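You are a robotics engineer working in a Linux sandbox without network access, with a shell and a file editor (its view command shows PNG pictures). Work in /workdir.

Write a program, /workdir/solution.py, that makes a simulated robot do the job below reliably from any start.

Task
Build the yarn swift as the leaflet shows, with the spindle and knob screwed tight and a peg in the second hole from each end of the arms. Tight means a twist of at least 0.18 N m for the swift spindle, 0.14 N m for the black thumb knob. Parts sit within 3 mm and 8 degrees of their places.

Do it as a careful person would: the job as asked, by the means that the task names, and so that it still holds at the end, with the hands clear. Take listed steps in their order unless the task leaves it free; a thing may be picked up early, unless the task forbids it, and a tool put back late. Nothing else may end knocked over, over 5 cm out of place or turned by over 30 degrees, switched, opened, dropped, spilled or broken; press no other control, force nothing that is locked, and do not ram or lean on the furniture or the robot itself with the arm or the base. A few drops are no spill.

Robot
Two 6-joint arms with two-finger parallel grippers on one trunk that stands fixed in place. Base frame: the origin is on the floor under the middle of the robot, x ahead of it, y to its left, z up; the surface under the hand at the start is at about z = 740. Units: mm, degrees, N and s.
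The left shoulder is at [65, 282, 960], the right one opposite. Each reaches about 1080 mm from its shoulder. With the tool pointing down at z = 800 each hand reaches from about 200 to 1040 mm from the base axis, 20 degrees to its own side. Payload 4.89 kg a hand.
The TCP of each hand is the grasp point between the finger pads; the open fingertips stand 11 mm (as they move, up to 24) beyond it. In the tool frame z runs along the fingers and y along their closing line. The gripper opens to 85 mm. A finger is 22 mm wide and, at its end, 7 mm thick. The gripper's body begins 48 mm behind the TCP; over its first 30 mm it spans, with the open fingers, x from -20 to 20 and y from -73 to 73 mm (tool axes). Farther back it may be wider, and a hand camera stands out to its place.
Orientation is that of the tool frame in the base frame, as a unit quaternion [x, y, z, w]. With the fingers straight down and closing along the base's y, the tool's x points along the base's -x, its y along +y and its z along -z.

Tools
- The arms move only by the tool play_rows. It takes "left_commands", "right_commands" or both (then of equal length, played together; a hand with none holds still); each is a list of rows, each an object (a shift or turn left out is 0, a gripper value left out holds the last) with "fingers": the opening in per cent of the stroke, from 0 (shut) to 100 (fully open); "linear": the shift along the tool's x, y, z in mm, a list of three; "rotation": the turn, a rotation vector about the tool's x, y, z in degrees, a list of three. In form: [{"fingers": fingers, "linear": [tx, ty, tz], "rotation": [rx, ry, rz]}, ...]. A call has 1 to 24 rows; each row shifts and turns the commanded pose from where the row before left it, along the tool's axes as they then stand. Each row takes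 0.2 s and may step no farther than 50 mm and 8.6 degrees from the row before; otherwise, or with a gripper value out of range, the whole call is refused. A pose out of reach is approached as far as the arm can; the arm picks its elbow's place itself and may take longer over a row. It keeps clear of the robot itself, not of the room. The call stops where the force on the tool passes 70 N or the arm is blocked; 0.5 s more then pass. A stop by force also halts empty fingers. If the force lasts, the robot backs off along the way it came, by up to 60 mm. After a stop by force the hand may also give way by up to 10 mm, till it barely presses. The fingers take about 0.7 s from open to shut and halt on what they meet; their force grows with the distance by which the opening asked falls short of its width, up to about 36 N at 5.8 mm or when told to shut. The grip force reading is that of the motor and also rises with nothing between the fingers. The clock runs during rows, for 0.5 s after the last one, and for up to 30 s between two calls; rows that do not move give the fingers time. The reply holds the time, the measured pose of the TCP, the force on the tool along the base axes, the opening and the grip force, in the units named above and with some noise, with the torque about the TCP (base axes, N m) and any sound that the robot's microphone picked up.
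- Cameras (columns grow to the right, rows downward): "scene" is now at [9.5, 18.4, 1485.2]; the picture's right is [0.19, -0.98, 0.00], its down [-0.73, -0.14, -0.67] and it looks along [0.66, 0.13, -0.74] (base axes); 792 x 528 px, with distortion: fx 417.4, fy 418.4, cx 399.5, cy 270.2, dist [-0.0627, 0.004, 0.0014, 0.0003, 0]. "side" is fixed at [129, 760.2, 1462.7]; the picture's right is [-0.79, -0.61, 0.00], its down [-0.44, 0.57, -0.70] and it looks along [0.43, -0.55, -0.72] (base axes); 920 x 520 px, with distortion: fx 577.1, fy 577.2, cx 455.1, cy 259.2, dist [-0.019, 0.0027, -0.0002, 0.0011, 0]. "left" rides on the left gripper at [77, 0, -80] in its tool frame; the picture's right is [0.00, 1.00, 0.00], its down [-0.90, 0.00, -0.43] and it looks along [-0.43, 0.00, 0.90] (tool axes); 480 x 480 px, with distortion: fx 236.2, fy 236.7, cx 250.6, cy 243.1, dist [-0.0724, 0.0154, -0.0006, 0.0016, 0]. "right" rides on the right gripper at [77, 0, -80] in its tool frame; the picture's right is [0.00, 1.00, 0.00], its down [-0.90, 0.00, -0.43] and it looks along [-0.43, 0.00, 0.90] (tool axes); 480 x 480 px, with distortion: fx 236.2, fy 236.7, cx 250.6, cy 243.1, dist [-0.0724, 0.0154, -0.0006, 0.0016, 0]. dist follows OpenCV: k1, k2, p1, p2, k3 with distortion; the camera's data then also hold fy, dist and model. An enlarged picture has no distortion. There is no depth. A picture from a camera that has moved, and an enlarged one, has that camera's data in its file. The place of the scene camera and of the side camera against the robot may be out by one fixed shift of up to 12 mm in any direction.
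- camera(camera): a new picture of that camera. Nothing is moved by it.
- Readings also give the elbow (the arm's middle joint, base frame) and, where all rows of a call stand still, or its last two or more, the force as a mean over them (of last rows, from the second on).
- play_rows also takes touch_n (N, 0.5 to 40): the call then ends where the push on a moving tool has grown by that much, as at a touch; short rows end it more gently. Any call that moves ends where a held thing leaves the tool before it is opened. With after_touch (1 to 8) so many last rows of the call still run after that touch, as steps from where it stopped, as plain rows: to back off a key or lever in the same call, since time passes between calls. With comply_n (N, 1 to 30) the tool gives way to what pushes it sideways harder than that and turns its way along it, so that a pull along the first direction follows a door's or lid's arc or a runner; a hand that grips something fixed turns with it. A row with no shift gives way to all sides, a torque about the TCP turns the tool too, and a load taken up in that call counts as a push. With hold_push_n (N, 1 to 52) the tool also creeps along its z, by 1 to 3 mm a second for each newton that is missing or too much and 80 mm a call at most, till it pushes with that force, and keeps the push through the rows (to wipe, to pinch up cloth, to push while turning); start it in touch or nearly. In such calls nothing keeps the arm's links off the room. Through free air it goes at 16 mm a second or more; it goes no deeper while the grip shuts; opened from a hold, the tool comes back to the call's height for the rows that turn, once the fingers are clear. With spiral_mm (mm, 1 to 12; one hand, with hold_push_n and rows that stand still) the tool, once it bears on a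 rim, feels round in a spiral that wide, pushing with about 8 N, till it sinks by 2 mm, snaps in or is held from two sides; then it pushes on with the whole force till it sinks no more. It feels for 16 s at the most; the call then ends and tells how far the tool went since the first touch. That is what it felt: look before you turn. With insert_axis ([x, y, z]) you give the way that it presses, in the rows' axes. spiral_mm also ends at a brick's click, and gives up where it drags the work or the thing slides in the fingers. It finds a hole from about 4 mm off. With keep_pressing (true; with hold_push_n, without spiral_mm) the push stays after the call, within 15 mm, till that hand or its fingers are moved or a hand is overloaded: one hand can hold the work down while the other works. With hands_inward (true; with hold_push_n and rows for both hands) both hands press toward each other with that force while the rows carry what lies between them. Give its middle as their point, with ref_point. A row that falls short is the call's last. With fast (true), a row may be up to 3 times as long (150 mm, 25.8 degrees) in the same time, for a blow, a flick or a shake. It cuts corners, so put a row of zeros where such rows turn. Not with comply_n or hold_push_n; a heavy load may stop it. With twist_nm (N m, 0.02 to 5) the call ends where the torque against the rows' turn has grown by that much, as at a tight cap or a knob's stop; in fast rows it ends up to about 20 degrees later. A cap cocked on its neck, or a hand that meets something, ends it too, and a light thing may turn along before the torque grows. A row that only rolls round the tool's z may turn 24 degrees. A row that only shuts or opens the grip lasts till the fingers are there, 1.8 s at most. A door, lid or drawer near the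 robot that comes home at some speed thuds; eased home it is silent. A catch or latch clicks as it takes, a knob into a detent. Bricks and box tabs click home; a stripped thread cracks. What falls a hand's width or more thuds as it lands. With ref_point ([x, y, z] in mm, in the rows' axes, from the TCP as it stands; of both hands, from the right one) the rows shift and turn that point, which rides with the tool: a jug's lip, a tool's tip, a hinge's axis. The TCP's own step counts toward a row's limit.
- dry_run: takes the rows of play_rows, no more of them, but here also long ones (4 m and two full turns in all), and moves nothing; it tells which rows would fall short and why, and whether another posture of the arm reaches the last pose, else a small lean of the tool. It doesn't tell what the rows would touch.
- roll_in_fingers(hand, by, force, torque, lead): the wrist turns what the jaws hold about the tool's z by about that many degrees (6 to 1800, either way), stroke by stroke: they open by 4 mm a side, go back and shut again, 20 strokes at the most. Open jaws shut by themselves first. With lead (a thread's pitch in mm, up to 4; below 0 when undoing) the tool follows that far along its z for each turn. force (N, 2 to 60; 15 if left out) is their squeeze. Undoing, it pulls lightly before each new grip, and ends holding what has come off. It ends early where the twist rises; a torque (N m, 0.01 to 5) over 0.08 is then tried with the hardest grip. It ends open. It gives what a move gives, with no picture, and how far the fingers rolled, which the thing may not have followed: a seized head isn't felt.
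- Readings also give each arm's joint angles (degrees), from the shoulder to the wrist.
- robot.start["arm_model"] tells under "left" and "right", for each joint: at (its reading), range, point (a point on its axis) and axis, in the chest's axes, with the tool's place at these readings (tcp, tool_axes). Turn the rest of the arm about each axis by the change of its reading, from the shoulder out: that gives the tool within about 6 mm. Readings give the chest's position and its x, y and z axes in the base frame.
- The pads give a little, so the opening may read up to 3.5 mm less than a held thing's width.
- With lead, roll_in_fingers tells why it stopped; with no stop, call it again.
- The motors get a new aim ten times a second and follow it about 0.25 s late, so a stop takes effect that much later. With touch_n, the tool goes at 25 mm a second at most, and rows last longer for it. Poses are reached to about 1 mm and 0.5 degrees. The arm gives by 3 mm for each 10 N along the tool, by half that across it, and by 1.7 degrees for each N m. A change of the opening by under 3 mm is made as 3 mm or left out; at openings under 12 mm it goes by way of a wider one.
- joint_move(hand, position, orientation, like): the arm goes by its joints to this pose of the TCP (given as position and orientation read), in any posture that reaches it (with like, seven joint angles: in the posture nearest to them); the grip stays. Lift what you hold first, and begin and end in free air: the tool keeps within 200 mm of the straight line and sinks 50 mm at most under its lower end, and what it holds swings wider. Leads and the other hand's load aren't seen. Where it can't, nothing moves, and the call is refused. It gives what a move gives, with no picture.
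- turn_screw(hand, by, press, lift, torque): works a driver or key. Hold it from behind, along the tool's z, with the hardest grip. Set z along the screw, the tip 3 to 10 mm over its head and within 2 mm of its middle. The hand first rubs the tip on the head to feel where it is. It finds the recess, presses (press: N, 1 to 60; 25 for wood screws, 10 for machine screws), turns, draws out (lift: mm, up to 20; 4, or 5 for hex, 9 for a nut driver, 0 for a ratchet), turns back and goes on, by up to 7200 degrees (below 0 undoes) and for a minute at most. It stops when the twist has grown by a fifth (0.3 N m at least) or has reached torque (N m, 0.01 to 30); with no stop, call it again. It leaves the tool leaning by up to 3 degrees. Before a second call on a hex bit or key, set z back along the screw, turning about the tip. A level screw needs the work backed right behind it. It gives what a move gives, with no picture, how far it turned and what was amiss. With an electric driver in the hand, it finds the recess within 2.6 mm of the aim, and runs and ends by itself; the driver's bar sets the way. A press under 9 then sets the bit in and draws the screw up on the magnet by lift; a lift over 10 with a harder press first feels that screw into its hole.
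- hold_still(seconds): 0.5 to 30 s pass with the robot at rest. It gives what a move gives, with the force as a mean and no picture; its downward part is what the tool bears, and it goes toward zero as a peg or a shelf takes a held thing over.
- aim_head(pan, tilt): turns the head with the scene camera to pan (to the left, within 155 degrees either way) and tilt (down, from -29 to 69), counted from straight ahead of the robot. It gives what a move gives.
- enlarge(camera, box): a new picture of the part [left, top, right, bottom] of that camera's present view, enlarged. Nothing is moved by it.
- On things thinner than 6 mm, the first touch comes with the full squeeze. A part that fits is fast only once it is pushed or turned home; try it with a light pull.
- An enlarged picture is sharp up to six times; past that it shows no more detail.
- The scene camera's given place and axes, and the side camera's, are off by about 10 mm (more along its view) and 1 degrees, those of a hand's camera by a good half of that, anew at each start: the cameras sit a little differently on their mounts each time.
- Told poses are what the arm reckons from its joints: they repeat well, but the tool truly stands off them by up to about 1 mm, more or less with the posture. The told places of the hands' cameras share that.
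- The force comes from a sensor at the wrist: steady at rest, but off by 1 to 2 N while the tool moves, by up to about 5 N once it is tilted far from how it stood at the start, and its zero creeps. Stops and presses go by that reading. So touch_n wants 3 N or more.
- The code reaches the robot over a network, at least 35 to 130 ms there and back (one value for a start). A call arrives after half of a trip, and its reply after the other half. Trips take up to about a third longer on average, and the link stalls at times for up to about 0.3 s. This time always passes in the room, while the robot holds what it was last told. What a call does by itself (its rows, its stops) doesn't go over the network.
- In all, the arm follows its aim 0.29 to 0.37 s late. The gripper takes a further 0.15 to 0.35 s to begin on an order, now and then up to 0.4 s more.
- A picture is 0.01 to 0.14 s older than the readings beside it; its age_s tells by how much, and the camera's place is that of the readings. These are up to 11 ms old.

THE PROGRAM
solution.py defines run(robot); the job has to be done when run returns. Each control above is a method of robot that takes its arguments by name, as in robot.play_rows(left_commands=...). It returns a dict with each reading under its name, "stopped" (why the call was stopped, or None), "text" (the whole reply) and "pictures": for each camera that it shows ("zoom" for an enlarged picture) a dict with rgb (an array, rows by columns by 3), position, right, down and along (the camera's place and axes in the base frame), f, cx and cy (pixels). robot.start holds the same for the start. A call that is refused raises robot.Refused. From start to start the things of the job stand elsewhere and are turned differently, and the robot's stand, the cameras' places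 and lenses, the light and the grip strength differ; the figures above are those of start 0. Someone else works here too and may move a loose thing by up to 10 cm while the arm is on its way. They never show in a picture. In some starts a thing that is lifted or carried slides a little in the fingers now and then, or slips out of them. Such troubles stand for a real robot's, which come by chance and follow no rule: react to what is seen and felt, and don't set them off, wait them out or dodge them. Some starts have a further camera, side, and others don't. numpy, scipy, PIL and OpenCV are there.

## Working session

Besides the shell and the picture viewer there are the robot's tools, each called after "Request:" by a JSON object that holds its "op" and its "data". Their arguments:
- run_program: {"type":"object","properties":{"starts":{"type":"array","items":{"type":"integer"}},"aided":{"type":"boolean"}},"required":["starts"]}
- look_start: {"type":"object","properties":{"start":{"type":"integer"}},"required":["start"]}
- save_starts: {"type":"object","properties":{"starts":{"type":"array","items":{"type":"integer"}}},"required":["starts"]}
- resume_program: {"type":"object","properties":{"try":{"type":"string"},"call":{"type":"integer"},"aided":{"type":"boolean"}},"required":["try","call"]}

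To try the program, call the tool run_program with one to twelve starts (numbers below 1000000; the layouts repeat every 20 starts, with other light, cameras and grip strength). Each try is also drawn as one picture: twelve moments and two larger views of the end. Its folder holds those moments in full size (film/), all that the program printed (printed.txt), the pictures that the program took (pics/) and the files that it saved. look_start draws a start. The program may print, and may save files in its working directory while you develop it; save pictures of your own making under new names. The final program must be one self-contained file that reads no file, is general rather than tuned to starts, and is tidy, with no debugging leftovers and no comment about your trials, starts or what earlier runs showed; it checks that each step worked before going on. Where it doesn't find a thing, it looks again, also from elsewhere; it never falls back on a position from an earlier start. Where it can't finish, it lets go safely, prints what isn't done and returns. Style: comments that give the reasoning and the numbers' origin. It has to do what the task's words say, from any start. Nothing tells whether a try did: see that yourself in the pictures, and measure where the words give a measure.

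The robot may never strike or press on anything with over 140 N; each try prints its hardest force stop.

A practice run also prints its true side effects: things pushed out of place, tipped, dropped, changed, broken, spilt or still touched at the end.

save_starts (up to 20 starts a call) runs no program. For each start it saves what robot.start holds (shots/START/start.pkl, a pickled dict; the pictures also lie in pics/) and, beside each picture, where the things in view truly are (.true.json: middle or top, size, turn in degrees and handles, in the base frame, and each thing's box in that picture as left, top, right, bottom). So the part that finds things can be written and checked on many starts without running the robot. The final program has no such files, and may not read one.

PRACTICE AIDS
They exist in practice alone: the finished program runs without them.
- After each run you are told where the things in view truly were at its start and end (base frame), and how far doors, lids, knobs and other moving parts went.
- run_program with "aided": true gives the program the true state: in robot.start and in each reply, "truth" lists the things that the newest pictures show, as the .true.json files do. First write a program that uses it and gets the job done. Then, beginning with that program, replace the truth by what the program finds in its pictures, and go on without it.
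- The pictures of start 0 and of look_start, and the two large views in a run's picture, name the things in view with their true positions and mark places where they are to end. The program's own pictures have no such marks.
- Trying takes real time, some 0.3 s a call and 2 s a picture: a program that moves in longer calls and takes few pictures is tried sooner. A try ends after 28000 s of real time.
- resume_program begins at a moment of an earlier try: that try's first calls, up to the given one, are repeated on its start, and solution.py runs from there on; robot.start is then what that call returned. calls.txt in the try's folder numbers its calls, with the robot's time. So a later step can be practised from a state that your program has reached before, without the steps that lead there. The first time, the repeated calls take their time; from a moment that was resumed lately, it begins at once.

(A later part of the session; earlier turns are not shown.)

```bash
cd /workdir && ls && cat build.sh && wc -l src/*.py && cat src/f_job.py
```

```text
__pycache__
build.sh
dev
last.sh
mont.py
pics
runs
shots
solution.py
solution_055.py.bak
src
src_v1
src_v2
src_v3
src_v4
src_v5
src_v6
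src_v7
src_v8
src_v9
start0
xb.sh
xp.sh
cd /workdir/src; cat a_head.py b_parts.py c_vision.py d_hand.py e_bench.py f_job.py > ../solution.py
[ "$1" = clean ] || cat z_debug.py >> ../solution.py
[ "$1" = clean ] || [ -z "$1" ] || cat ../dev/$1.py >> ../solution.py
python3 -m py_compile ../solution.py && wc -l ../solution.py
   113 src/a_head.py
   178 src/b_parts.py
   350 src/c_vision.py
   247 src/d_hand.py
   688 src/e_bench.py
   637 src/f_job.py
    94 src/z_debug.py
  2307 total


# ------------------------------------------------------------------ building

# Heights of the parts' undersides in the finished swift: sums of the parts'
# heights, the half-laps sharing one level.
SEATS = {part: TABLE + height for part, height in (
    (NOTCHED_FOOT, 0), (CROSS_FOOT, 0), (SPINDLE, 2), (SPACER, 40), (RING, 62),
    (PALE_ARM, 71), (DARK_ARM, 71), (WASHER, 89), (KNOB, 99), (PEG, 73))}
FEET_TOP, ARMS_TOP, ROD_TOP = TABLE + 24, TABLE + 89, TABLE + 110

# How each part goes in, in heights of its underside: where it meets the swift,
# where it is safely engaged and would fall home by itself, and how low it is
# carried.  mark is the feature aimed at, touch the force that ends the way,
# and play the error of aim that gaps and chamfers take up under that force.
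Way = namedtuple("Way", "mouth engaged end mark touch play")
WAYS = {part: Way(ROD_TOP, ROD_TOP - 8, SEATS[part], ROD_TIP, 5, 1.1) for part in (SPACER, RING, PALE_ARM, WASHER)}
WAYS[CROSS_FOOT] = Way(FEET_TOP, FEET_TOP - 15, SEATS[CROSS_FOOT], None, 5, 0.6)
WAYS[DARK_ARM] = Way(ROD_TOP, ROD_TOP - 17, SEATS[DARK_ARM], ROD_TIP, 5, 0.6)  # its bore begins 9 up, over its notch
WAYS[SPINDLE] = Way(FEET_TOP, FEET_TOP - 7, SEATS[SPINDLE] + 5, FOOT_HOLE, 4, 0.6)
WAYS[KNOB] = Way(ROD_TOP, ROD_TOP - 1.5, SEATS[KNOB] + 6.5, ROD_TIP, 4, 0.8)
WAYS[PEG] = Way(ARMS_TOP, ARMS_TOP - 11, SEATS[PEG] + 1, PEG_HOLE, 4, 0.45)

# Both threads (M6 and M8) take six turns.  The twist aimed at is over twice the
# task's figure, since a reading may be out by 0.1 N m, and more from a leaning hand.
Thread = namedtuple("Thread", "pitch needed aim")
THREADS = {SPINDLE: Thread(1.0, 0.18, 0.46), KNOB: Thread(1.25, 0.14, 0.32)}
TURNS = 6
STROKE_YAWS = 145.0, -120.0  # keeps the last joint inside its range of 175 either way


class Builder(Bench):
    """Puts the swift together."""

    stuck = None              # the pose of a part that has stopped short on the swift
    side_error = np.zeros(3)  # by how much the waiting left camera is off at the swift

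    # ---- the place to build on

    def sight_foot(self):
        """The notched foot as well as a camera that is not yet calibrated can see it."""
        sightings = []
        for hand, place in self.lookouts(NOTCHED_FOOT):
            sightings += self.survey(hand, place, BARS)[1][NOTCHED_FOOT]
            merit, pose = max(sightings, key=lambda pair: pair[0], default=(0, None))
            if merit > TRUE_BAR:
                break
        if merit < LIKELY:
            raise GiveUp("the notched foot is nowhere to be seen")
        return upright(at_height(pose.p, TABLE + 1), pose.yaw)

    def choose_site(self):
        """The place on the bare table with the most room for the cross of arms."""
        foot = self.find(NOTCHED_FOOT)
        view, _ = self.survey(self.left, (min(foot.p[0], 650) - 20, foot.p[1], TABLE + 400), BARS)
        free = look_up(view.mask("table"), view.project(self.GROUND)) > 0.5
        # The foot's own place counts as free, with the strip that its height hides.
        u, v, _ = np.moveaxis(np.abs(foot.inverse().points(self.GROUND)), 2, 0)
        free |= (u < NOTCHED_FOOT.length / 2 + 18) & (v < NOTCHED_FOOT.width / 2 + 16)
        self.relief[free & (self.relief != BOARD)] = 0
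        # Lying diagonally, the cross needs the least width between the boards.
        span = int(PALE_ARM.length / 2 / np.sqrt(2) / self.CELL)
        cross = np.eye(2 * span + 1, dtype=np.uint8)
        room = cv2.erode(room_in(free, self.CELL), cross | cross[::-1])
        # 25 mm of room is a must and 60 is plenty; in between, room is traded
        # for the right hand's reach, which ends near 880.
        far = np.linalg.norm((self.GROUND - self.right.base)[..., :2], axis=-1)
        merit = (3 * np.minimum(room, 25) + 0.3 * np.minimum(room, 60) + 0.05 * room
                 - 0.5 * np.maximum(far - 800, 0) - 0.06 * np.linalg.norm(self.GROUND - [520, 0, TABLE], axis=-1))
        best = np.unravel_index(merit.argmax(), merit.shape)
        if room[best] < 15:
            raise Trouble("there is no room on the table to build")
        return self.GROUND[best]

    # ---- the swift so far

    def note(self, part, pose):
        """Records a part in the swift; all the others share its axis."""
        self.built[part] = pose
        self.loose = [known for known in self.loose if known.part is not part]
        for other, known in self.built.items():
            self.built[other] = Pose(at_height(pose.p, known.p[2]), known.R)

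    def check(self, hand, part, spread=8.0, spin=8.0):
        """Measures a part of the swift again in its seat; tells whether it is there."""
        known = self.built[part]
        pose, quality = fit(part, [hand.view_of(part, known)], known,
                            (spread, spread, 0, 0, 0, 0 if part.round else spin), effort=int(300 * spread))
        if quality > GOOD:
            self.note(part, pose)
        return quality > GOOD

    def look_over(self, hand, part):
        """Looks at a part of the swift from above, and from farther if it has shifted."""
        for height, spread, spin in ((110, 8, 8), (220, 30, 45)):
            self.hover(hand, Pose(self.built[part].points(Z * part.height) + [45, 0, height], downward()))
            if self.check(hand, part, spread, spin):
                return True
        return False

    def find_swift(self, hand, part):
        """Measures a part of the swift again; if it is not there, the whole may have been moved."""
        if self.look_over(hand, part):
            return
        bar = PALE_ARM if PALE_ARM in self.built else NOTCHED_FOOT
        known = self.built[bar]
        self.hover(hand, Pose(at_height(known.p, TABLE + 420), downward()))
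        for merit, pose in spot(bar, hand.view(), middle(bar, known).p[2], (8, 6, 0, 0, 0, 3)):
            if merit > POSSIBLE and np.linalg.norm(pose.p - known.p) < 160:
                move = upright(pose.p, known.yaw + wrap(pose.yaw - known.yaw, 180)) @ known.inverse()
                self.built = {other: move @ old for other, old in self.built.items()}
                self.pegs = {hole: move @ old for hole, old in self.pegs.items()}
                break
        if not self.look_over(hand, part):
            raise Trouble(f"the {part.name} is no longer in its place")

    def follow_feet(self):
        """Notes how far the feet have turned along with a screw, which is clockwise."""
        foot = self.built[NOTCHED_FOOT]
        self.post()
        pose, quality = fit(NOTCHED_FOOT, [self.left.view(foot.p, 330)], foot @ upright((0, 0, 0), -35),
                            (5, 5, 0, 0, 0, 42), effort=6000)
        if quality > 0.25:
            for part, across in ((NOTCHED_FOOT, 0), (CROSS_FOOT, 90)):
                self.built[part] = upright(foot.p, pose.yaw + across)

    def is_seated(self, part, seat, slack=3.0):
        """Whether two views show a part in its seat; if so, it is recorded there."""
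        hand, lean = self.hand_for(part), 0 if part.round else 6
        # If it does not show there, the topmost bar tells whether the whole swift has moved.
        witness = ([part] + [bar for bar in BARS if bar in self.built])[-1]
        self.built[part] = seat
        for _ in range(2):
            known = self.built[part].shifted(Z * 3)
            pose, quality = fit(part, self.stereo(hand, part, known), known,
                                (8, 8, 11, lean, lean, lean), effort=6000)
            if (quality > GOOD or not self.look_over(hand, witness)
                    or np.linalg.norm((self.built[part].p - known.p)[:2]) < 3):
                break
        del self.built[part]
        if quality <= GOOD:
            return False
        askew = not part.round and abs(wrap(pose.yaw - seat.yaw, 180)) > 4.5
        if abs(pose.p[2] - seat.p[2]) > slack or pose.tilt > 5.5 or askew:
            self.stuck = pose
            return False
        self.note(part, upright(at_height(pose.p, seat.p[2]), pose.yaw))
        return True

    # ---- setting parts in

    def watch(self, front, hole, mark):
        """Measures the lower end of a held spindle or peg from two sides; tells whether it could.

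        The hand's own picture, `front`, shows how it stands between the pads, where
        a tapered peg has a degree of play, but cannot tell a tilt toward itself from
        a slide.  The left camera can; it is first lined up on the hole, which
        cancels its errors.
        """
        hand, side = self.right, self.left.view(hole.p + Z * 30, 110)
        seen, quality = fit(mark, [side], hole, (7, 7, 0, 0, 0, 0), Pose(hole.p, side.camera.R), effort=2000)
        if quality > GOOD:
            self.side_error = seen.p - hole.p
        side.camera = side.camera.shifted(-self.side_error)
        pose, play = hand.load, 1.5 if hand.part is PEG else 0
        # The first fit allows for a slide and a pivot on the pads, 55 mm up the part.
        # With its height known, the sharper picture has the last word on its place.
        for view, spread, pivot, effort in ((side, (4, 0, 15, 0, 13, 0), 55, 18000),
                                            (front, (3, 3, 0, play, 0, 0), 20, 3000),
                                            (side, (3.5, 0, 2, 0, 2, 0), 20, 2000),
                                            (front, (1.2, 1, 0, 0, 0, 0), 20, 300)):
            pose, quality = fit(hand.part.lower_end(42), [view], pose, spread,
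                                Pose(pose.points(Z * pivot), hand.pose.R), effort)
            # From a slanted hand the part shows end on, and its collar hides most of the rest.
            if quality < (GOOD if view is side else 0.2):
                return False
        hand.held = hand.pose.inverse() @ pose
        return True

    def aim(self, hand, below, goal):
        """The held part's pose in the mouth, from a last look; None if that shows something amiss."""
        part, way = hand.part, WAYS[hand.part]
        if not part.tall:
            hand.measure_grip()
            if not self.check(hand, below):
                return None
        mouth = Pose(at_height(goal().p, way.mouth), goal().R)
        if not way.mark:
            return mouth
        spread, front = 6 if part.tall else 2.5, hand.view(mouth.p, 60)
        seen, quality = fit(way.mark, [front], mouth, (spread, spread, 0, 0, 0, 0), effort=1200)
        if part.tall:
            return seen if quality > GOOD and self.watch(front, seen, way.mark) else None
        return seen if quality > 0.4 else mouth

    def approach(self, hand, below, goal, yaw, shift, spin=0.0):
        """Brings the held part over its mouth, and returns that; goal() is reckoned from the part `below`."""
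        part = hand.part
        # A disc or a bar is first held to one side, where it does not hide its target.
        aside = turn(Z * yaw) @ ([0, 0, 0] if part.tall else [45, 0, 0] if part.round else [0, 55, 0])
        for _ in range(4):
            over = Pose(at_height(goal().p, WAYS[part].mouth + 25) + aside, goal().R)
            if part.tall and np.linalg.norm(hand.load.p - over.p) > 30:  # it may have slid far on the way
                self.hover(hand, hand.holding_pose(over.shifted(Z * 45), yaw))
                hand.measure_slide()
            self.hover(hand, hand.holding_pose(over, yaw))
            mouth = self.aim(hand, below, goal)
            if mouth:
                mouth = mouth.shifted(shift) @ upright((0, 0, 0), spin)
                hand.go(hand.holding_pose(mouth.shifted(Z * 20), yaw))
                return mouth
            self.find_swift(hand, below)
        raise Trouble(f"the place for the {part.name} cannot be made out")

    def insert(self, part, below, goal, yaw=0.0):
        """Lowers the held part into the swift under a touch guard."""
        hand, way = self.hand_for(part), WAYS[part]
        # Should it meet the rim, it tries round about, in steps of its play; first
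        # along the tool's x, in which the camera judges the part least well.
        for radius, angle in ([(0, 0), (1, 0), (1, 180)]
                              + [(r, angle) for r in (1.7, 3.4) for angle in (60, 240, 120, 300, 0, 180)]):
            shift, spin = turn(Z * (yaw + angle)) @ X * radius * way.play, 0.4 * radius * np.cos(np.radians(angle))
            hand.land(self.approach(hand, below, goal, yaw, shift, spin).shifted(Z * 6), (0.25, 0.25))
            # Slowly through the mouth and onto the seat; a disc goes faster in between.
            for z, step in ((way.engaged - 1, 1.2), (way.end + 4, 4.0 if part.round else 1.2), (way.end, 1.0)):
                z = max(z, way.end)
                if hand.load.p[2] > z + 0.8 and hand.lower(z, step, touch_n=way.touch):
                    break
            if hand.load.p[2] < way.engaged:
                return
            print(f"the {part.name} stopped {hand.load.p[2] - way.end:.0f} mm short; trying again")
            hand.lower(way.mouth + 14, 3.0)
        raise Trouble(f"the {part.name} does not go in")

    def insert_peg(self, arm, end, yaw):
        """Eases the held peg into its hole, to 1 mm over its seat.

        The loose arms tip under 0.6 N at the hole, far below any touch guard, and
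        if they snap back, or a peg drops in askew, all pegs are shaken out.  So
        the left camera watches the next hole in the arm for any sag.  The peg is
        aimed a little outward: a tipping arm moves its hole that way, and frees itself.
        """
        hand, way = self.right, WAYS[PEG]
        station = end * (161 if self.built[arm].R[1, 0] * end > 0 else 95)  # the neighbour on the camera's side

        def neighbour(known):
            view = self.left.view(known.p, 110)
            return fit(PEG_HOLE, [view], known, (6, 0, 8, 0, 0, 0), upright(known.p, view.camera.yaw), effort=1500)[0]

        self.post(*self.built[arm].points([[end * SECOND_HOLE, 0, arm.height], [station, 0, arm.height]]))
        radial = self.built[arm].R @ X * end
        for outward in (0.25, 0.25, 0.6, -0.1, 0.25, 1.0, -0.5, 0.25):
            mouth = self.approach(hand, arm, lambda: self.hole(arm, end), yaw, radial * outward)
            level = neighbour(self.built[arm].moved([station, 0, arm.height]).shifted(self.side_error))
            # The tenon has 0.45 mm of room; only across the arm does the hole give way.
< truncated lines 293-372 >
...          z = SEATS[part] + pitch * max(turns - turned, 0) + level + reach(width)
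            return Pose(at_height(self.built[part].p, z), downward(yaw_of(hand.pose)))

        hand.open(width + 20)
        self.travel(hand, Pose(at_height(self.built[part].p, ROD_TOP + 60), downward()))
        if hand.go(grip(0), 4.0, touch_n=6):
            raise Trouble(f"the fingers cannot get round the {part.name}")
        turned = 0.0
        while turned < turns + 1.5:
            hand.go(grip(turned), 5.0)
            hand.play(hand.roll(STROKE_YAWS[0]) + [{}, {"fingers": 0}])
            if abs(hand.width - width) > 3:
                raise Trouble(f"the {part.name} is not between the fingers")
            # Half a millimetre more than the thread's lead keeps about 2 N on it.
            hand.play([{"linear": [0, 0, 0.75 * pitch + 0.5]}])
            # A stop takes 0.3 s, so the last strokes are slow; one that comes
            # well before the seat can be there is only a jolt.
            last = turned > turns - 1.0
            for _ in range(3):
                stopped = hand.play(hand.roll(STROKE_YAWS[1], 8 if last else 23), twist_nm=0.07 if last else 0.12)
                stroke = (STROKE_YAWS[0] - yaw_of(hand.pose)) / 360
                seated = stopped and turned + stroke > turns - 0.15
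                if seated or not stopped:
                    break
            turned += max(stroke, 0.3)
            hand.open(width + 12)
            if seated:
                break
        self.lift_off()

    def lift_off(self):
        """Raises the open right hand over the rod and turns it back."""
        hand = self.right
        hand.go(Pose(at_height(hand.pose.p, ROD_TOP + 55), hand.pose.R), 20.0)
        hand.go(Pose(hand.pose.p, downward(yaw_of(hand.pose))))
        hand.play(hand.roll(0.0))

    def twist(self, tool, centre, aim, press):
        """Grips at `tool` and turns about `centre` up to the aim, pressing down; returns the twist reached.

        It turns in single steps, since after a twist stop the wrist comes back a little.
        """
        hand, opening = self.right, self.right.width
        hand.settle(tool.shifted(Z * 20))
        if hand.go(tool, 3.0, touch_n=6):
            raise Trouble("the fingers cannot get round the screw")
        force, torque = np.mean([(hand.feel(), hand.torque) for _ in range(2)], axis=0)
        hand.shut()
        twists, best, total = [0.0], 0.0, 0.0
        # It ends at the aim; or if nothing resists; or once the fingers slip round,
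        # whereby they creep down and would come to rub on what lies below.
        while best < aim and total < (66 if best > 0.09 else 30) and hand.pose.p[2] > tool.p[2] - 2.8:
            missing = np.clip(press - (hand.force - force)[2], -6, 8) * (press > 0)
            angle = 0 if missing > 4 and len(twists) < 4 else 6
            # The arm yields 0.3 mm for each newton along the tool.
            hand.play(hand.swing(centre, -angle, -Z * 0.3 * missing))
            lever = np.cross(hand.pose.p - centre, hand.force - force) / 1000
            twists.append(float((hand.torque - torque + lever)[2]))
            best, total = max(best, np.mean(twists[-2:])), total + angle
        hand.open(opening)
        return best

    def tighten_spindle(self):
        """By its knurled collar, while the left hand holds the base by the end of a foot."""
        hand, centre, collar = self.right, self.built[SPINDLE].points(Z * 36), 25.2
        self.follow_feet()
        # The hand leans away from the left one, so that the rod passes the palm.
        # The fingers' lower corners are then 3.5 mm over the feet.
        tool = backed(Pose(centre, downward(78, -25)), reach(collar) - 6.5)
        hand.open(collar + 16)
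        self.travel(hand, Pose(at_height(tool.p, ROD_TOP + 45), tool.R))
        if not self.take_hold(self.end_grasp(self.left, NOTCHED_FOOT, 45, 122, -180)):
            raise Trouble("the left hand cannot get round the foot")
        twist, aim = 0.0, THREADS[SPINDLE].aim
        for _ in range(3):  # weak fingers slip round before the aim, but gain a little with each go
            if twist < aim:
                twist = max(twist, self.twist(tool, centre, aim, 0.0))
        self.recover(self.left)
        self.park(self.left)
        self.lift_off()
        return twist

    def tighten_knob(self):
        """The arms now cover the feet, so a press holds the base: 0.034 N m for each newton, its weight included."""
        hand, centre = self.right, self.built[KNOB].points(Z * 10)
        tool = backed(Pose(centre, downward(90)), reach(KNOB.width) - 6)
        hand.open(KNOB.width + 16)
        self.travel(hand, Pose(at_height(tool.p, ROD_TOP + 45), tool.R))
        twist = self.twist(tool, centre, THREADS[KNOB].aim, 5.0)
        self.lift_off()
        self.follow_feet()
        return twist

    # ---- the leaflet's steps

    def lay_foot(self):
        """The notched foot goes to a clear place, notch up; it also serves to calibrate the cameras."""
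        hand = self.left
        self.survey(self.right, (600, -250, TABLE + 440), SMALL)
        # The foot may lie on a board or on the table, so its height is in doubt at first.
        self.retry(lambda: self.calibrate(hand, self.sight_foot(), 3.0))
        site = self.retry(self.choose_site)

        def place():
            yaw = 45.0 if yaw_of(hand.pose) > 0 else -45.0
            # Across first and round afterward, so that its ends sweep over bare table.
            self.travel(hand, hand.pose.shifted((site - hand.load.p) * [1, 1, 0]))
            hand.measure_grip()
            self.set_down(hand, upright(site, yaw), yaw)

        def is_there():
            seated = self.is_seated(NOTCHED_FOOT, upright(site, 45.0 if hand.origin[1] > 0 else -45.0), slack=7.0)
            if seated and np.linalg.norm(self.built[NOTCHED_FOOT].p - site) > 10:
                del self.built[NOTCHED_FOOT]
            return NOTCHED_FOOT in self.built

        self.attempt(NOTCHED_FOOT, place, is_there)
        for hand in (self.right, self.left):
            self.note(NOTCHED_FOOT, self.retry(lambda: self.calibrate(hand, self.built[NOTCHED_FOOT], 0.5)))

    def stack(self, part, below, along=None, across=0.0):
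        """Sets a part onto the swift; a bar lies along or across the bar `along`."""
        def goal():
            return upright(at_height(self.built[below].p, SEATS[part]), self.built[along].yaw + across if along else 0)

        def place():
            self.insert(part, below, goal, 0.0 if part.round else wrap(goal().yaw, 180))
            self.let_go(self.hand_for(part))

        self.attempt(part, place, lambda: self.is_seated(part, goal()))

    def screw_in(self, part, below, tighten):
        hand, thread = self.right, THREADS[part]

        def home():
            return upright(at_height(self.built[below].p, SEATS[part]))

        def place():
            nonlocal turns
            self.post()
            # The spindle is held square to the left camera; the knob so that a long stroke follows.
            self.insert(part, below, home, 0.0 if part is SPINDLE else 120.0)
            # The thread is started before letting go, by a short stroke if the hand is slanted.
            start = yaw_of(hand.pose)
            angle = -45 if hand.pose.tilt < 155 else STROKE_YAWS[1] - start
            hand.play(hand.swing(hand.load.p, angle, Z * (thread.pitch * angle / 240 - 0.5)), twist_nm=0.3)
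            turns = TURNS - (start - yaw_of(hand.pose)) / 360
            self.let_go(hand)
            self.lift_off()

        turns = TURNS
        self.attempt(part, place, lambda: self.is_seated(part, home().shifted(Z * turns * thread.pitch)))
        self.note(part, upright(at_height(self.built[part].p, SEATS[part])))
        for tries in range(6):
            try:
                if turns:
                    self.run_down(part, turns)
                twist = tighten() if self.look_over(hand, part) else 0.0
                # Weak fingers slip before the aim, but gain a little with each go; so less need be to spare.
                if twist > max(1.7 - 0.3 * tries, 1) * thread.needed and self.is_seated(part, home()):
                    print(f"the {part.name} is tight at {twist:.2f} N m")
                    return
                print(f"the {part.name} is not tight yet")
                turns = 0.0 if 0.12 < twist and not self.stuck else 0.2
            except Trouble as trouble:
                print(f"{trouble}; trying again")
                self.recover(hand)
                turns = min(turns, 2.0)
            self.built.setdefault(part, home())
            self.stuck = None
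            self.look_over(hand, part)
        raise GiveUp(f"the {part.name} does not come tight")

    def look_over_arms(self):
        """Measures the cross of arms, which turns freely; only their colours tell the two apart."""
        self.find_swift(self.right, DARK_ARM)
        view, seen = self.right.view(), self.built[DARK_ARM]

        def likeness(yaw):
            return sum(colour_match(arm, view, seen.p[None], turn(Z * (yaw + across))[None])[0]
                       for arm, across in ((DARK_ARM, 0), (PALE_ARM, 90)))

        yaw = max((seen.yaw, seen.yaw + 90), key=likeness)
        for arm, across in ((DARK_ARM, 0), (PALE_ARM, 90)):
            self.built[arm] = self.built[arm] @ upright((0, 0, 0), wrap(yaw + across - self.built[arm].yaw, 180))
            self.check(self.right, arm, 3, 3)
        self.pegs = {hole: self.hole(*hole) for hole in self.pegs}

    def square_arms(self):
        """Swings the arms back over the feet, as in the leaflet, if they have turned."""
        self.look_over_arms()
        for _ in range(3):
            angle = wrap(self.built[NOTCHED_FOOT].yaw - self.built[PALE_ARM].yaw, 180)
            if abs(angle) < (5 if self.pegs else 3):
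                return
            # 55 mm out and with the camera over the knob, the hand clears both knob and pegs.
            self.move_swift(self.end_grasp(self.right, PALE_ARM, -45 - angle / 2, 55), (PALE_ARM, DARK_ARM), angle)
            self.look_over_arms()

    def hole(self, arm, end):
        return upright(at_height(self.built[arm].points(X * end * SECOND_HOLE), SEATS[PEG]))

    def peg_is_in(self, arm, end):
        """Whether a peg stands down in that hole, and at rest; if so, it is recorded.

        The left camera looks first; where something is in its way, the right one.
        """
        hole = self.pegs[arm, end] = self.hole(arm, end)
        self.post(hole.points(Z * 30))
        tops = []
        for _ in range(8):
            view = self.left.view(hole.points(Z * 65), 150)
            pose, quality = fit(PEG, [view], hole.shifted(self.side_error), (7, 14, 0, 0, 0, 6),
                                Pose(hole.p, view.camera.R), effort=4000)
            tops.append(pose.points(Z * PEG.height))
            if quality < 0.5 or len(tops) > 1 and np.linalg.norm(tops[-1] - tops[-2]) < 0.7:
                break
        else:  # it goes on rocking, and only a new grip will calm it
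            self.stuck = self.pegs.pop((arm, end))
            return False
        if quality < 0.5 or abs(pose.p[2] - self.side_error[2] - hole.p[2]) > 2.5 or pose.tilt > 3:
            pose, quality = fit(PEG, self.stereo(self.right, PEG, hole), hole, (10, 10, 16, 14, 14, 0),
                                hole.moved(Z * 16), effort=20000)
            if quality < 0.5 or pose.p[2] - hole.p[2] > 3 or pose.tilt > 5:
                self.stuck = pose if quality > 0.5 else None
                del self.pegs[arm, end]
        return (arm, end) in self.pegs

    def count_pegs(self):
        """Looks whether the pegs that have been set are still in their holes."""
        self.park(self.right)
        for hole in list(self.pegs):
            if not self.peg_is_in(*hole):
                print("a peg has come out of its hole")
                self.stuck, self.lost[PEG] = None, self.built[KNOB].p

    def set_peg(self, arm, end):
        hand = self.right
        # For a hole beyond the reach of an upright hand the fingers point outward.
        tool = Pose(self.hole(arm, end).p + Z * 125, downward())
        excess = np.linalg.norm(hand.overreach(tool))
        lean = min(np.degrees(excess / 200), 32.0)
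        yaw = heading(tool.p - hand.base) if excess else 0.0

        def place():
            self.insert_peg(arm, end, yaw)
            self.let_go(hand)

        def is_there():
            if self.peg_is_in(arm, end):
                return True
            # Whatever upset this peg may have moved the arms and the other pegs.
            self.look_over_arms()
            self.count_pegs()
            return self.peg_is_in(arm, end)

        if PEG not in self.lost or not self.peg_is_in(arm, end):
            self.attempt(PEG, place, is_there, lean)

    def set_pegs(self):
        """The holes farthest from the pegs' board come first, so that no peg is passed over."""
        holes = [(arm, end) for arm in (PALE_ARM, DARK_ARM) for end in (1, -1)]
        self.square_arms()
        for _ in range(5):
            for hole in sorted(holes, key=lambda hole: -self.hole(*hole).p @ [0.3, 1, 0]):
                if hole not in self.pegs:
                    self.set_peg(*hole)
            self.square_arms()
            self.count_pegs()
            if len(self.pegs) == len(holes):
                return
        raise GiveUp("not all pegs stay in their holes")

    def steps(self):
        return [("lay the notched foot", self.lay_foot),
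                ("fit the cross foot", lambda: self.stack(CROSS_FOOT, NOTCHED_FOOT, NOTCHED_FOOT, 90)),
                ("screw in the spindle", lambda: self.screw_in(SPINDLE, CROSS_FOOT, self.tighten_spindle)),
                ("slide on the spacer", lambda: self.stack(SPACER, SPINDLE)),
                ("slide on the nylon ring", lambda: self.stack(RING, SPACER)),
                ("slide on the pale arm", lambda: self.stack(PALE_ARM, RING, NOTCHED_FOOT)),
                ("fit the dark arm", lambda: self.stack(DARK_ARM, PALE_ARM, PALE_ARM, 90)),
                ("slide on the washer", lambda: self.stack(WASHER, DARK_ARM)),
                ("screw on the knob", lambda: self.screw_in(KNOB, WASHER, self.tighten_knob)),
                ("set the four pegs", self.set_pegs)]


def run(robot):
    builder = Builder(robot)
    steps = builder.steps()
    for number, (name, step) in enumerate(steps):
        try:
            step()
            print(f"done: {name}")
        except (GiveUp, Trouble, robot.Refused) as reason:
            print(f"stopped, because {reason}")
            print("not done: " + "; ".join(later[0] for later in steps[number:]))
            break
    for hand in (builder.right, builder.left):
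        try:
            builder.recover(hand)
            builder.park(hand)
        except (Trouble, robot.Refused) as reason:
            print(f"the {hand.side} hand stays where it is, because {reason}")
```

```bash
cd /workdir && sed -n 1,360p src/e_bench.py
```

```text
# ------------------------------------------------------- finding and picking

BARS = (NOTCHED_FOOT, CROSS_FOOT, PALE_ARM, DARK_ARM)
SMALL = (SPINDLE, PEG, SPACER, RING, WASHER, KNOB)
BOARD = 6.0     # thickness of the parts boards
SOCKETED = 7.0  # height at which spindle and pegs stand in their sockets
GOOD = 0.33     # least quality of a true fit; clutter reaches about 0.25
FAINT = 0.27    # the same for the spindle, whose bright steel mirrors its surroundings
TRUE_BAR = 0.56  # a loose bar fits with 0.75, and with 0.5 on the other one of its colour
LIKELY = 0.27   # in a whole picture a true part has a merit of 0.3 to 0.8 ...
POSSIBLE = 0.15  # ... and less only in shadow or half hidden
CERTAIN = 0.55  # no other thing passes for it with so high a merit

# Width at the place gripped, and heights of the fingertips above the part's
# underside, the best first.  Flat parts are taken nearly to the ground, since
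# they may slide; spindle and pegs so that their tops stay clear of the palm.
GRIPS = {NOTCHED_FOOT: (40, (4, 11)), CROSS_FOOT: (40, (4, 11)),
         PALE_ARM: (34, (2.5, 7, 10)), DARK_ARM: (34, (2.5, 7, 10)),
         SPACER: (34, (6,)), RING: (42, (1.5,)), WASHER: (24, (1.5,)), KNOB: (30, (4,)),
         SPINDLE: (8, (50,)), PEG: (15.5, (46,))}
# A bar is held just beside its notch (half a notch 20.5, half a finger 11 and
# 4.5 to spare), which leaves its middle hole in plain view of the camera.
BESIDE_NOTCH = 36.0
# A lying part is taken at this pitch and stands after a quarter turn, at -38.
# Both keep the hand and its camera 25 mm or more over the table.
SLANT = 52.0

Sighting = namedtuple("Sighting", "merit part pose")
# room is what the hand has to spare on all sides; lift how far it starts back from its pose.
Grasp = namedtuple("Grasp", "hand tool width opening room lift")


def room_in(free, cell):
    """For each cell of a map, its distance from the nearest one that is not free."""
    free = cv2.morphologyEx(free.astype(np.uint8), cv2.MORPH_CLOSE, np.ones((3, 3)))
    free[[0, -1]] = free[:, [0, -1]] = 0
    return cv2.distanceTransform(free, cv2.DIST_L2, 5) * cell


class Bench:
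    """Knows where the things on the table are, and fetches them."""

    CELL = 4.0
    GROUND = np.stack(np.meshgrid(np.arange(250, 1050, CELL), np.arange(-750, 650, CELL), [TABLE],
                                  indexing="ij"), axis=-1)[:, :, 0]

    def __init__(self, robot):
        self.left, self.right = Hand(robot, "left"), Hand(robot, "right")
        self.loose = []    # the last sightings of the parts that are still to be fitted
        self.built = {}    # parts in the swift
        self.pegs = {}     # pegs in the swift, by hole
        self.sockets = []  # the sockets that have been emptied
        self.lost = {}     # the places over which parts left the fingers unplanned
        self.tried = []    # tool poses of the grasps that have failed since the last good one
        self.missed = []   # and the places at which the last look before a grasp did not show the part
        self.homes = {}    # where the parts were first taken from
        self.beds = {}     # the clear places chosen for round parts that have fallen over
        self.relief = np.full(self.GROUND.shape[:2], np.nan)  # 0 where table has been seen, BOARD where board
        self.working = None

    def hand_for(self, part):
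        return self.right if part.round else self.left

    def other(self, hand):
        return self.left if hand is self.right else self.right

    def fixed(self):
        """What stays where it is, as (part, pose)."""
        return (list(self.built.items()) + [(PEG, pose) for pose in self.pegs.values()]
                + [(SOCKET, pose) for pose in self.sockets])

    def things(self, merit=0.0):
        return self.fixed() + [(known.part, known.pose) for known in self.loose if known.merit > merit]

    def poses_of(self, *parts):
        return [known.pose for known in self.loose if known.part in parts]

    # ---- moving about

    def obstacles(self, but=None):
        return np.vstack([pose.points(part.body()) for part, pose in self.things() if pose is not but] + [[0, 0, 0]])

    def travel(self, hand, target):
        """Takes a hand to a pose; the other one first makes way, if it is near."""
        other = self.other(hand)
        if any(np.linalg.norm(backed(pose, back).p - backed(other.pose, other_back).p) < radius + other_radius
               for pose in between(hand.pose, target, 30.0)
               for back, radius in HAND_BALLS for other_back, other_radius in HAND_BALLS):
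            self.park(other)
        self.cross(hand, target)

    def cross(self, hand, target):
        """Up, across and down, no higher than it takes to clear all by 12 mm."""
        points, boxes = self.obstacles(), hand.boxes()

        def clear(start, end):
            return all(clearance(pose, boxes, points) > 12 for pose in between(start, end, 15.0))

        if not clear(hand.pose, target):
            for z in max(hand.pose.p[2], target.p[2]) + np.arange(0, 300, 10):
                start, end = (Pose(at_height(pose.p, z), pose.R) for pose in (hand.pose, target))
                if clear(start, end):
                    break
            for pose, low in ((start, hand.pose), (end, target)):
                if z > low.p[2] + 1:
                    hand.go(pose)
        hand.go(target)

    def hover(self, hand, target):
        """Travels to a pose for looking, drawn within reach and raised until it is clear."""
        points, boxes = self.obstacles(), hand.boxes()
        target = target.shifted(-hand.overreach(target))
        while clearance(target, boxes, points) < 14:
            target = target.shifted(Z * 5)
        self.travel(hand, target)

    def park(self, hand):
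        """Out to its own side, above everything, and out of the other's way."""
        self.cross(hand, Pose(np.array([450.0, hand.outward * 480, TABLE + 270]), downward()))

    def post(self, *targets):
        """Stands the left camera beside the swift, where no peg hides those points from it."""
        def camera(angle):
            if targets:  # as close as the right hand allows: nearly 4 pixels to the mm
                return at_height(targets[0], TABLE) + turn(Z * angle) @ [0, 330, 295]
            return self.built[NOTCHED_FOOT].p + turn(Z * angle) @ [0, 450, 330]

        def room(angle):
            gaps = [np.linalg.norm(target + unit(camera(angle) - target) * way - peg.points(Z * height))
                    for target in targets for way in range(80, 260, 10)
                    for peg in self.pegs.values() for height in (60, 80, 97)]
            return min(gaps + [24])

        angle = max((0, 8, -8, 16, -16, 24), key=room)
        # Pitched like this, its own fingers hide nothing up to the pegs' tops.
        axes = downward(angle - 90, -45)
        tool = Pose(camera(angle) - axes @ self.left.eye.p, axes)
        if np.linalg.norm(tool.p - self.left.pose.p) > 10:
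            self.left.open()
            self.travel(self.left, tool)

    def use(self, hand):
        """Moves the other hand aside.  The left one waits where it sees the swift from the side."""
        if hand is not self.working:
            self.park(self.other(hand))
            if hand is self.right and NOTCHED_FOOT in self.built:
                self.post()
            self.working = hand

    # ---- finding

    def survey(self, hand, place, parts):
        """Looks down from `place` and notes where those parts lie."""
        self.use(hand)
        hand.open()
        self.hover(hand, Pose(np.array(place, float), downward()))
        view, seen = hand.view(), {}
        for surface, height in (("table", 0), ("board", BOARD)):
            self.relief[look_up(view.mask(surface), view.project(self.GROUND + Z * height)) > 0.5] = height
        for part, pose in self.fixed():
            view.blank(part, pose)
        for part in parts:
            if part in self.built:
                continue
            level = TABLE + (SOCKETED if part.tall else BOARD / 2) + part.height / 2
            spread = (4, 4, 0, 0, 0, 0) if part.tall else (4, 4, 4, 15, 15, 0) if part.round else (8, 6, 6, 0, 3, 3)
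            seen[part] = self.sift(part, spot(part, view, level, spread, count=8 if part in (PEG, KNOB) else 4))
            self.merge(part, [Sighting(merit, part, pose) for merit, pose in seen[part] if merit > LIKELY], view)
        return view, seen

    def merge(self, part, new, view):
        """Keeps the best of a part's old and new sightings; one that this picture should show and does not, fades."""
        old = [known for known in self.loose if known.part is part]

        def same(one, others):
            return [other for other in others if np.linalg.norm(other.pose.p - one.pose.p) < 25]

        merged = [one._replace(merit=max(other.merit for other in same(one, old + [one]))) for one in new]
        merged += [one._replace(merit=one.merit / (1 + view.shows(one.pose.points(part.body()))))
                   for one in old if not same(one, new)]
        merged.sort(key=lambda one: -one.merit)
        self.loose = ([known for known in self.loose if known.part is not part]
                      + [one for one in merged[:4 - len(self.pegs) if part is PEG else 1] if one.merit > POSSIBLE])

    def sift(self, part, sightings):
        """Drops faint sightings, and those of a knob that are really of a black socket."""
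        sockets = self.sockets + self.poses_of(PEG, SPINDLE) if part is KNOB else []
        return [(merit, pose) for merit, pose in sightings if merit > POSSIBLE
                and all(np.linalg.norm((middle(part, pose).p - socket.p)[:2]) > 21 for socket in sockets)]

    def spot_fallen(self, part, view):
        """Sightings of a part on its side, or on top of something else."""
        for other, pose in self.things(CERTAIN):
            if other is not part:
                view.blank(other, pose)
        if part.round:
            spread = (4, 4, 8, 6, 14, 0) if part.tall else (4, 4, 4, 15, 15, 0)
            found = spot(part, view, TABLE + (BOARD + part.width) / 2, spread, lying=True, count=8)
        else:
            found = [(merit, pose.shifted(Z * (part.width - part.height) / 2)) for merit, pose
                     in spot(part.rolled(90)[0], view, TABLE + (BOARD + part.width) / 2, (14, 8, 8, 0, 8, 4))]
        if not part.tall:
            spread = (4, 4, 14, 25, 25, 0) if part.round else (14, 8, 20, 10, 14, 4)
            for level in (25, 55, 85):
                found += spot(part, view, TABLE + level + part.height / 2, spread, count=2)
        return self.sift(part, found)

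    def lookouts(self, part):
        """Hands and places to look from: where it fell, over the swift and the parts last seen, then all over.

        The camera sees from 20 degrees behind the vertical to 37 ahead, so the
        hand stands short of the farthest part.
        """
        own = self.hand_for(part)
        if part in self.lost:
            yield own, at_height(self.lost[part], TABLE + 330)
            if self.built:  # with the camera right over it, all four corners between the feet show
                yield own, at_height(self.built[NOTCHED_FOOT].p, TABLE + 260) + X * own.eye.p[0]
        known = np.array([pose.p for pose in self.poses_of(*(SMALL if part.round else BARS))])
        if len(known):
            far, centre = known[:, 0].max(), (known.min(0) + known.max(0)) / 2
            if part.round:
                yield own, (min(far - 105, centre[0] + 40), centre[1], TABLE + 330)
            else:
                yield own, (centre[0], centre[1], TABLE + 400)
        for hand in (own, self.other(own)):
            for x, y, z in ((600, 250, 440), (480, -150, 340), (720, -150, 340), (720, 100, 340),
                            (480, 100, 340), (480, 420, 340), (720, 400, 340)):
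                yield hand, (x, hand.outward * y, TABLE + z)

    def arm_points(self):
        """Points on the arms of the swift, which overhang the table."""
        return np.vstack([self.built[arm].points(arm.body()) for arm in (PALE_ARM, DARK_ARM) if arm in self.built]
                         + [[0, 0, 0]])

    def stereo(self, hand, part, guess):
        """Two pictures of a part from about 130 mm apart, and from a side where the arms do not hide it."""
        yaw, centre = 0.0 if part.round else wrap(guess.yaw, 180), middle(part, guess).p
        above = centre + Z * (part.height / 2 + 150 if part.tall and guess.tilt < 45 else 210)
        ways = [(yaw, 47, 65)]  # a direction, and how far back and to each side the camera stands
        if part.round and part not in self.built:
            ways += [(angle, 75, 55) for angle in sorted(range(-165, 181, 15), key=abs)]
        arms = cKDTree(self.arm_points())

        def eyes(angle, back, side):
            return above + np.array([[-back, side, 0], [-back, -side, 0]]) @ turn(Z * angle).T

        def merit(way):
            # A long part's edges tell its distance only if they run across the line between the two places.
            across = np.linalg.norm(np.cross(guess.axis, turn(Z * way[0]) @ Y)) * part.tall
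            gap = min(arms.query(np.linspace(centre, eye, 30))[0].min() for eye in eyes(*way))
            return min(gap, 30) + 10 * min(across, 0.7)

        way, views = max(ways, key=merit), []
        axes = downward(np.clip(way[0], -110, 110))
        for place in sorted(eyes(*way) - axes @ hand.eye.p, key=lambda p: np.linalg.norm(p - hand.pose.p)):
            self.hover(hand, Pose(place, axes))
            views.append(hand.view_of(part, guess))
        return views

    def inspect(self, hand, part, guess, fallen=False):
        """The pose of a loose part from close by, or None if it is not there."""
        measure = measure_tall if part.tall else measure_disc if part.round else measure_bar
        pose, quality = measure(part, self.stereo(hand, part, guess), guess, fallen)
        if quality < (FAINT if part is SPINDLE else GOOD if part.round else TRUE_BAR):
            return None
        # The way it must be resting tells its height better than the pictures do.
        height = pose.p[2] - TABLE
        # A narrow bar's roll is judged less well than its slope.
        slope = np.degrees(abs(pose.R[2, 0]))
        flat = pose.tilt < (2 if part.tall else 8) if part.round else slope < 1.8 and pose.tilt < 4.8
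        if flat and height < SOCKETED + 3:
            rest = 0 if height < BOARD / 2 else SOCKETED if part.tall else BOARD
            return upright(at_height(pose.points(Z * part.height), TABLE + rest), pose.yaw)
        return pose

    def note_loose(self, part, pose):
        """Records a part that has been seen from close by, in place of what was taken to be there."""
        body = cKDTree(pose.points(part.body())[:, :2])

        def is_replaced(known):
            near = body.query(middle(known.part, known.pose).p[:2])[0] < 14
            return (near or part is not PEG) if known.part is part else (near and known.merit < CERTAIN)

        self.loose = [Sighting(0.7, part, pose)] + [known for known in self.loose if not is_replaced(known)]

    def search(self, part):
        """Yields the poses at which a part shows, looking from one place after another, the likeliest first."""
        looked = []
        for number, (hand, place) in enumerate(self.lookouts(part)):
            fallen = part in self.lost or number >= 2
            view, seen = self.survey(hand, place, SMALL if part.round else BARS)
            sightings = [(merit, pose) for merit, pose in seen[part] if merit > (POSSIBLE if fallen else LIKELY)]
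            if part is PEG:  # those nearest the swift first, while there is room beside it
                sightings = [(merit + (2 + pose.p[1] / 300) * (merit > 0.45), pose) for merit, pose in sightings]
            if fallen:
                sightings += self.spot_fallen(part, view)
            most = len(looked) + 3
            for _, guess in sorted(sightings, key=lambda pair: -pair[0]):
                centre = middle(part, guess).p
                if len(looked) < most and all(np.linalg.norm(centre - p) > 12 for p in looked):
                    looked.append(centre)
                    pose = self.inspect(hand, part, guess, fallen)
                    if pose:
                        yield pose

    def find(self, part):
        """The pose of a loose part.  What has misled the hand twice is tried again only if there is nothing else."""
        found = None
        for pose in self.search(part):
            found = found or pose
            if sum(np.linalg.norm(middle(part, pose).p - place) < 18 for place in self.missed) < 2:
                found = pose
                break
        if not found:
            raise GiveUp(f"the {part.name} is nowhere to be seen")
        self.note_loose(part, found)
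        return found

    def calibrate(self, hand, foot, doubt):
        """Finds the camera's mounting error from six views of the foot's hole.

        Turning the hand separates a shift of the camera from the hole's place;
        pitching it and changing the distance separate a turn from a shift.
        """
        notch = Z * NOTCHED_FOOT.height / 2
        self.use(hand)
        hand.open()
        self.hover(hand, Pose(foot.points(notch) + [50, 0, 230], downward()))
        foot, quality = fit(NOTCHED_FOOT, [hand.view()], foot, (30, 30, 0, 0, 0, 6), effort=6000)
        if quality < GOOD:
            raise Trouble("the notched foot is not where it was")
        hole, height, views, marks = foot.points(notch), foot.points(notch)[2], [], []
        for yaw, pitch, offset in ((0, 0, (50, 0, 230)), (0, 20, (100, 70, 150)), (0, -20, (-40, -70, 150)),
                                   (-50, 0, (40, 0, 140)), (55, 0, (10, 0, 140)), (110, 0, (60, 0, 140))):
            yaw *= -hand.outward
            self.hover(hand, Pose(hole + turn(Z * yaw) @ offset, downward(yaw, pitch)))
            view = hand.view(hole, 90)
            mark, _ = fit(FOOT_HOLE, [view], upright(hole), (24, 24, 0, 0, 0, 0), effort=5000)
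            mark, quality = fit(FOOT_HOLE, [view], mark, (2, 2, 12, 0, 0, 0), Pose(mark.p, view.camera.R), effort=300)
            if quality < 0.55:
                raise Trouble("the foot's hole was not seen")
            views.append(view)
            marks.append(np.array(view.project(mark.p)))
            hand.mount, hole, misses = solve_mount(views, marks, height, doubt)
        # A foot that lay still leaves 0.1 to 0.6 mm.
        if misses.max() > 1.2:
            hand.mount = np.zeros(6)
            raise Trouble("the foot moved while the camera was calibrated")
        return upright(at_height(hole, height) - notch, foot.yaw)

    # ---- picking

    def standing_grasps(self, part, pose, lean=0.0, stations=(BESIDE_NOTCH,)):
        """Ways to take a bar, or a round part that stands, as (cost, pose of the fingertips, width, margin).

        lean is the least angle by which the fingers are to point away from the
        camera, which adds to the hand's reach; stations are places along a bar.
```

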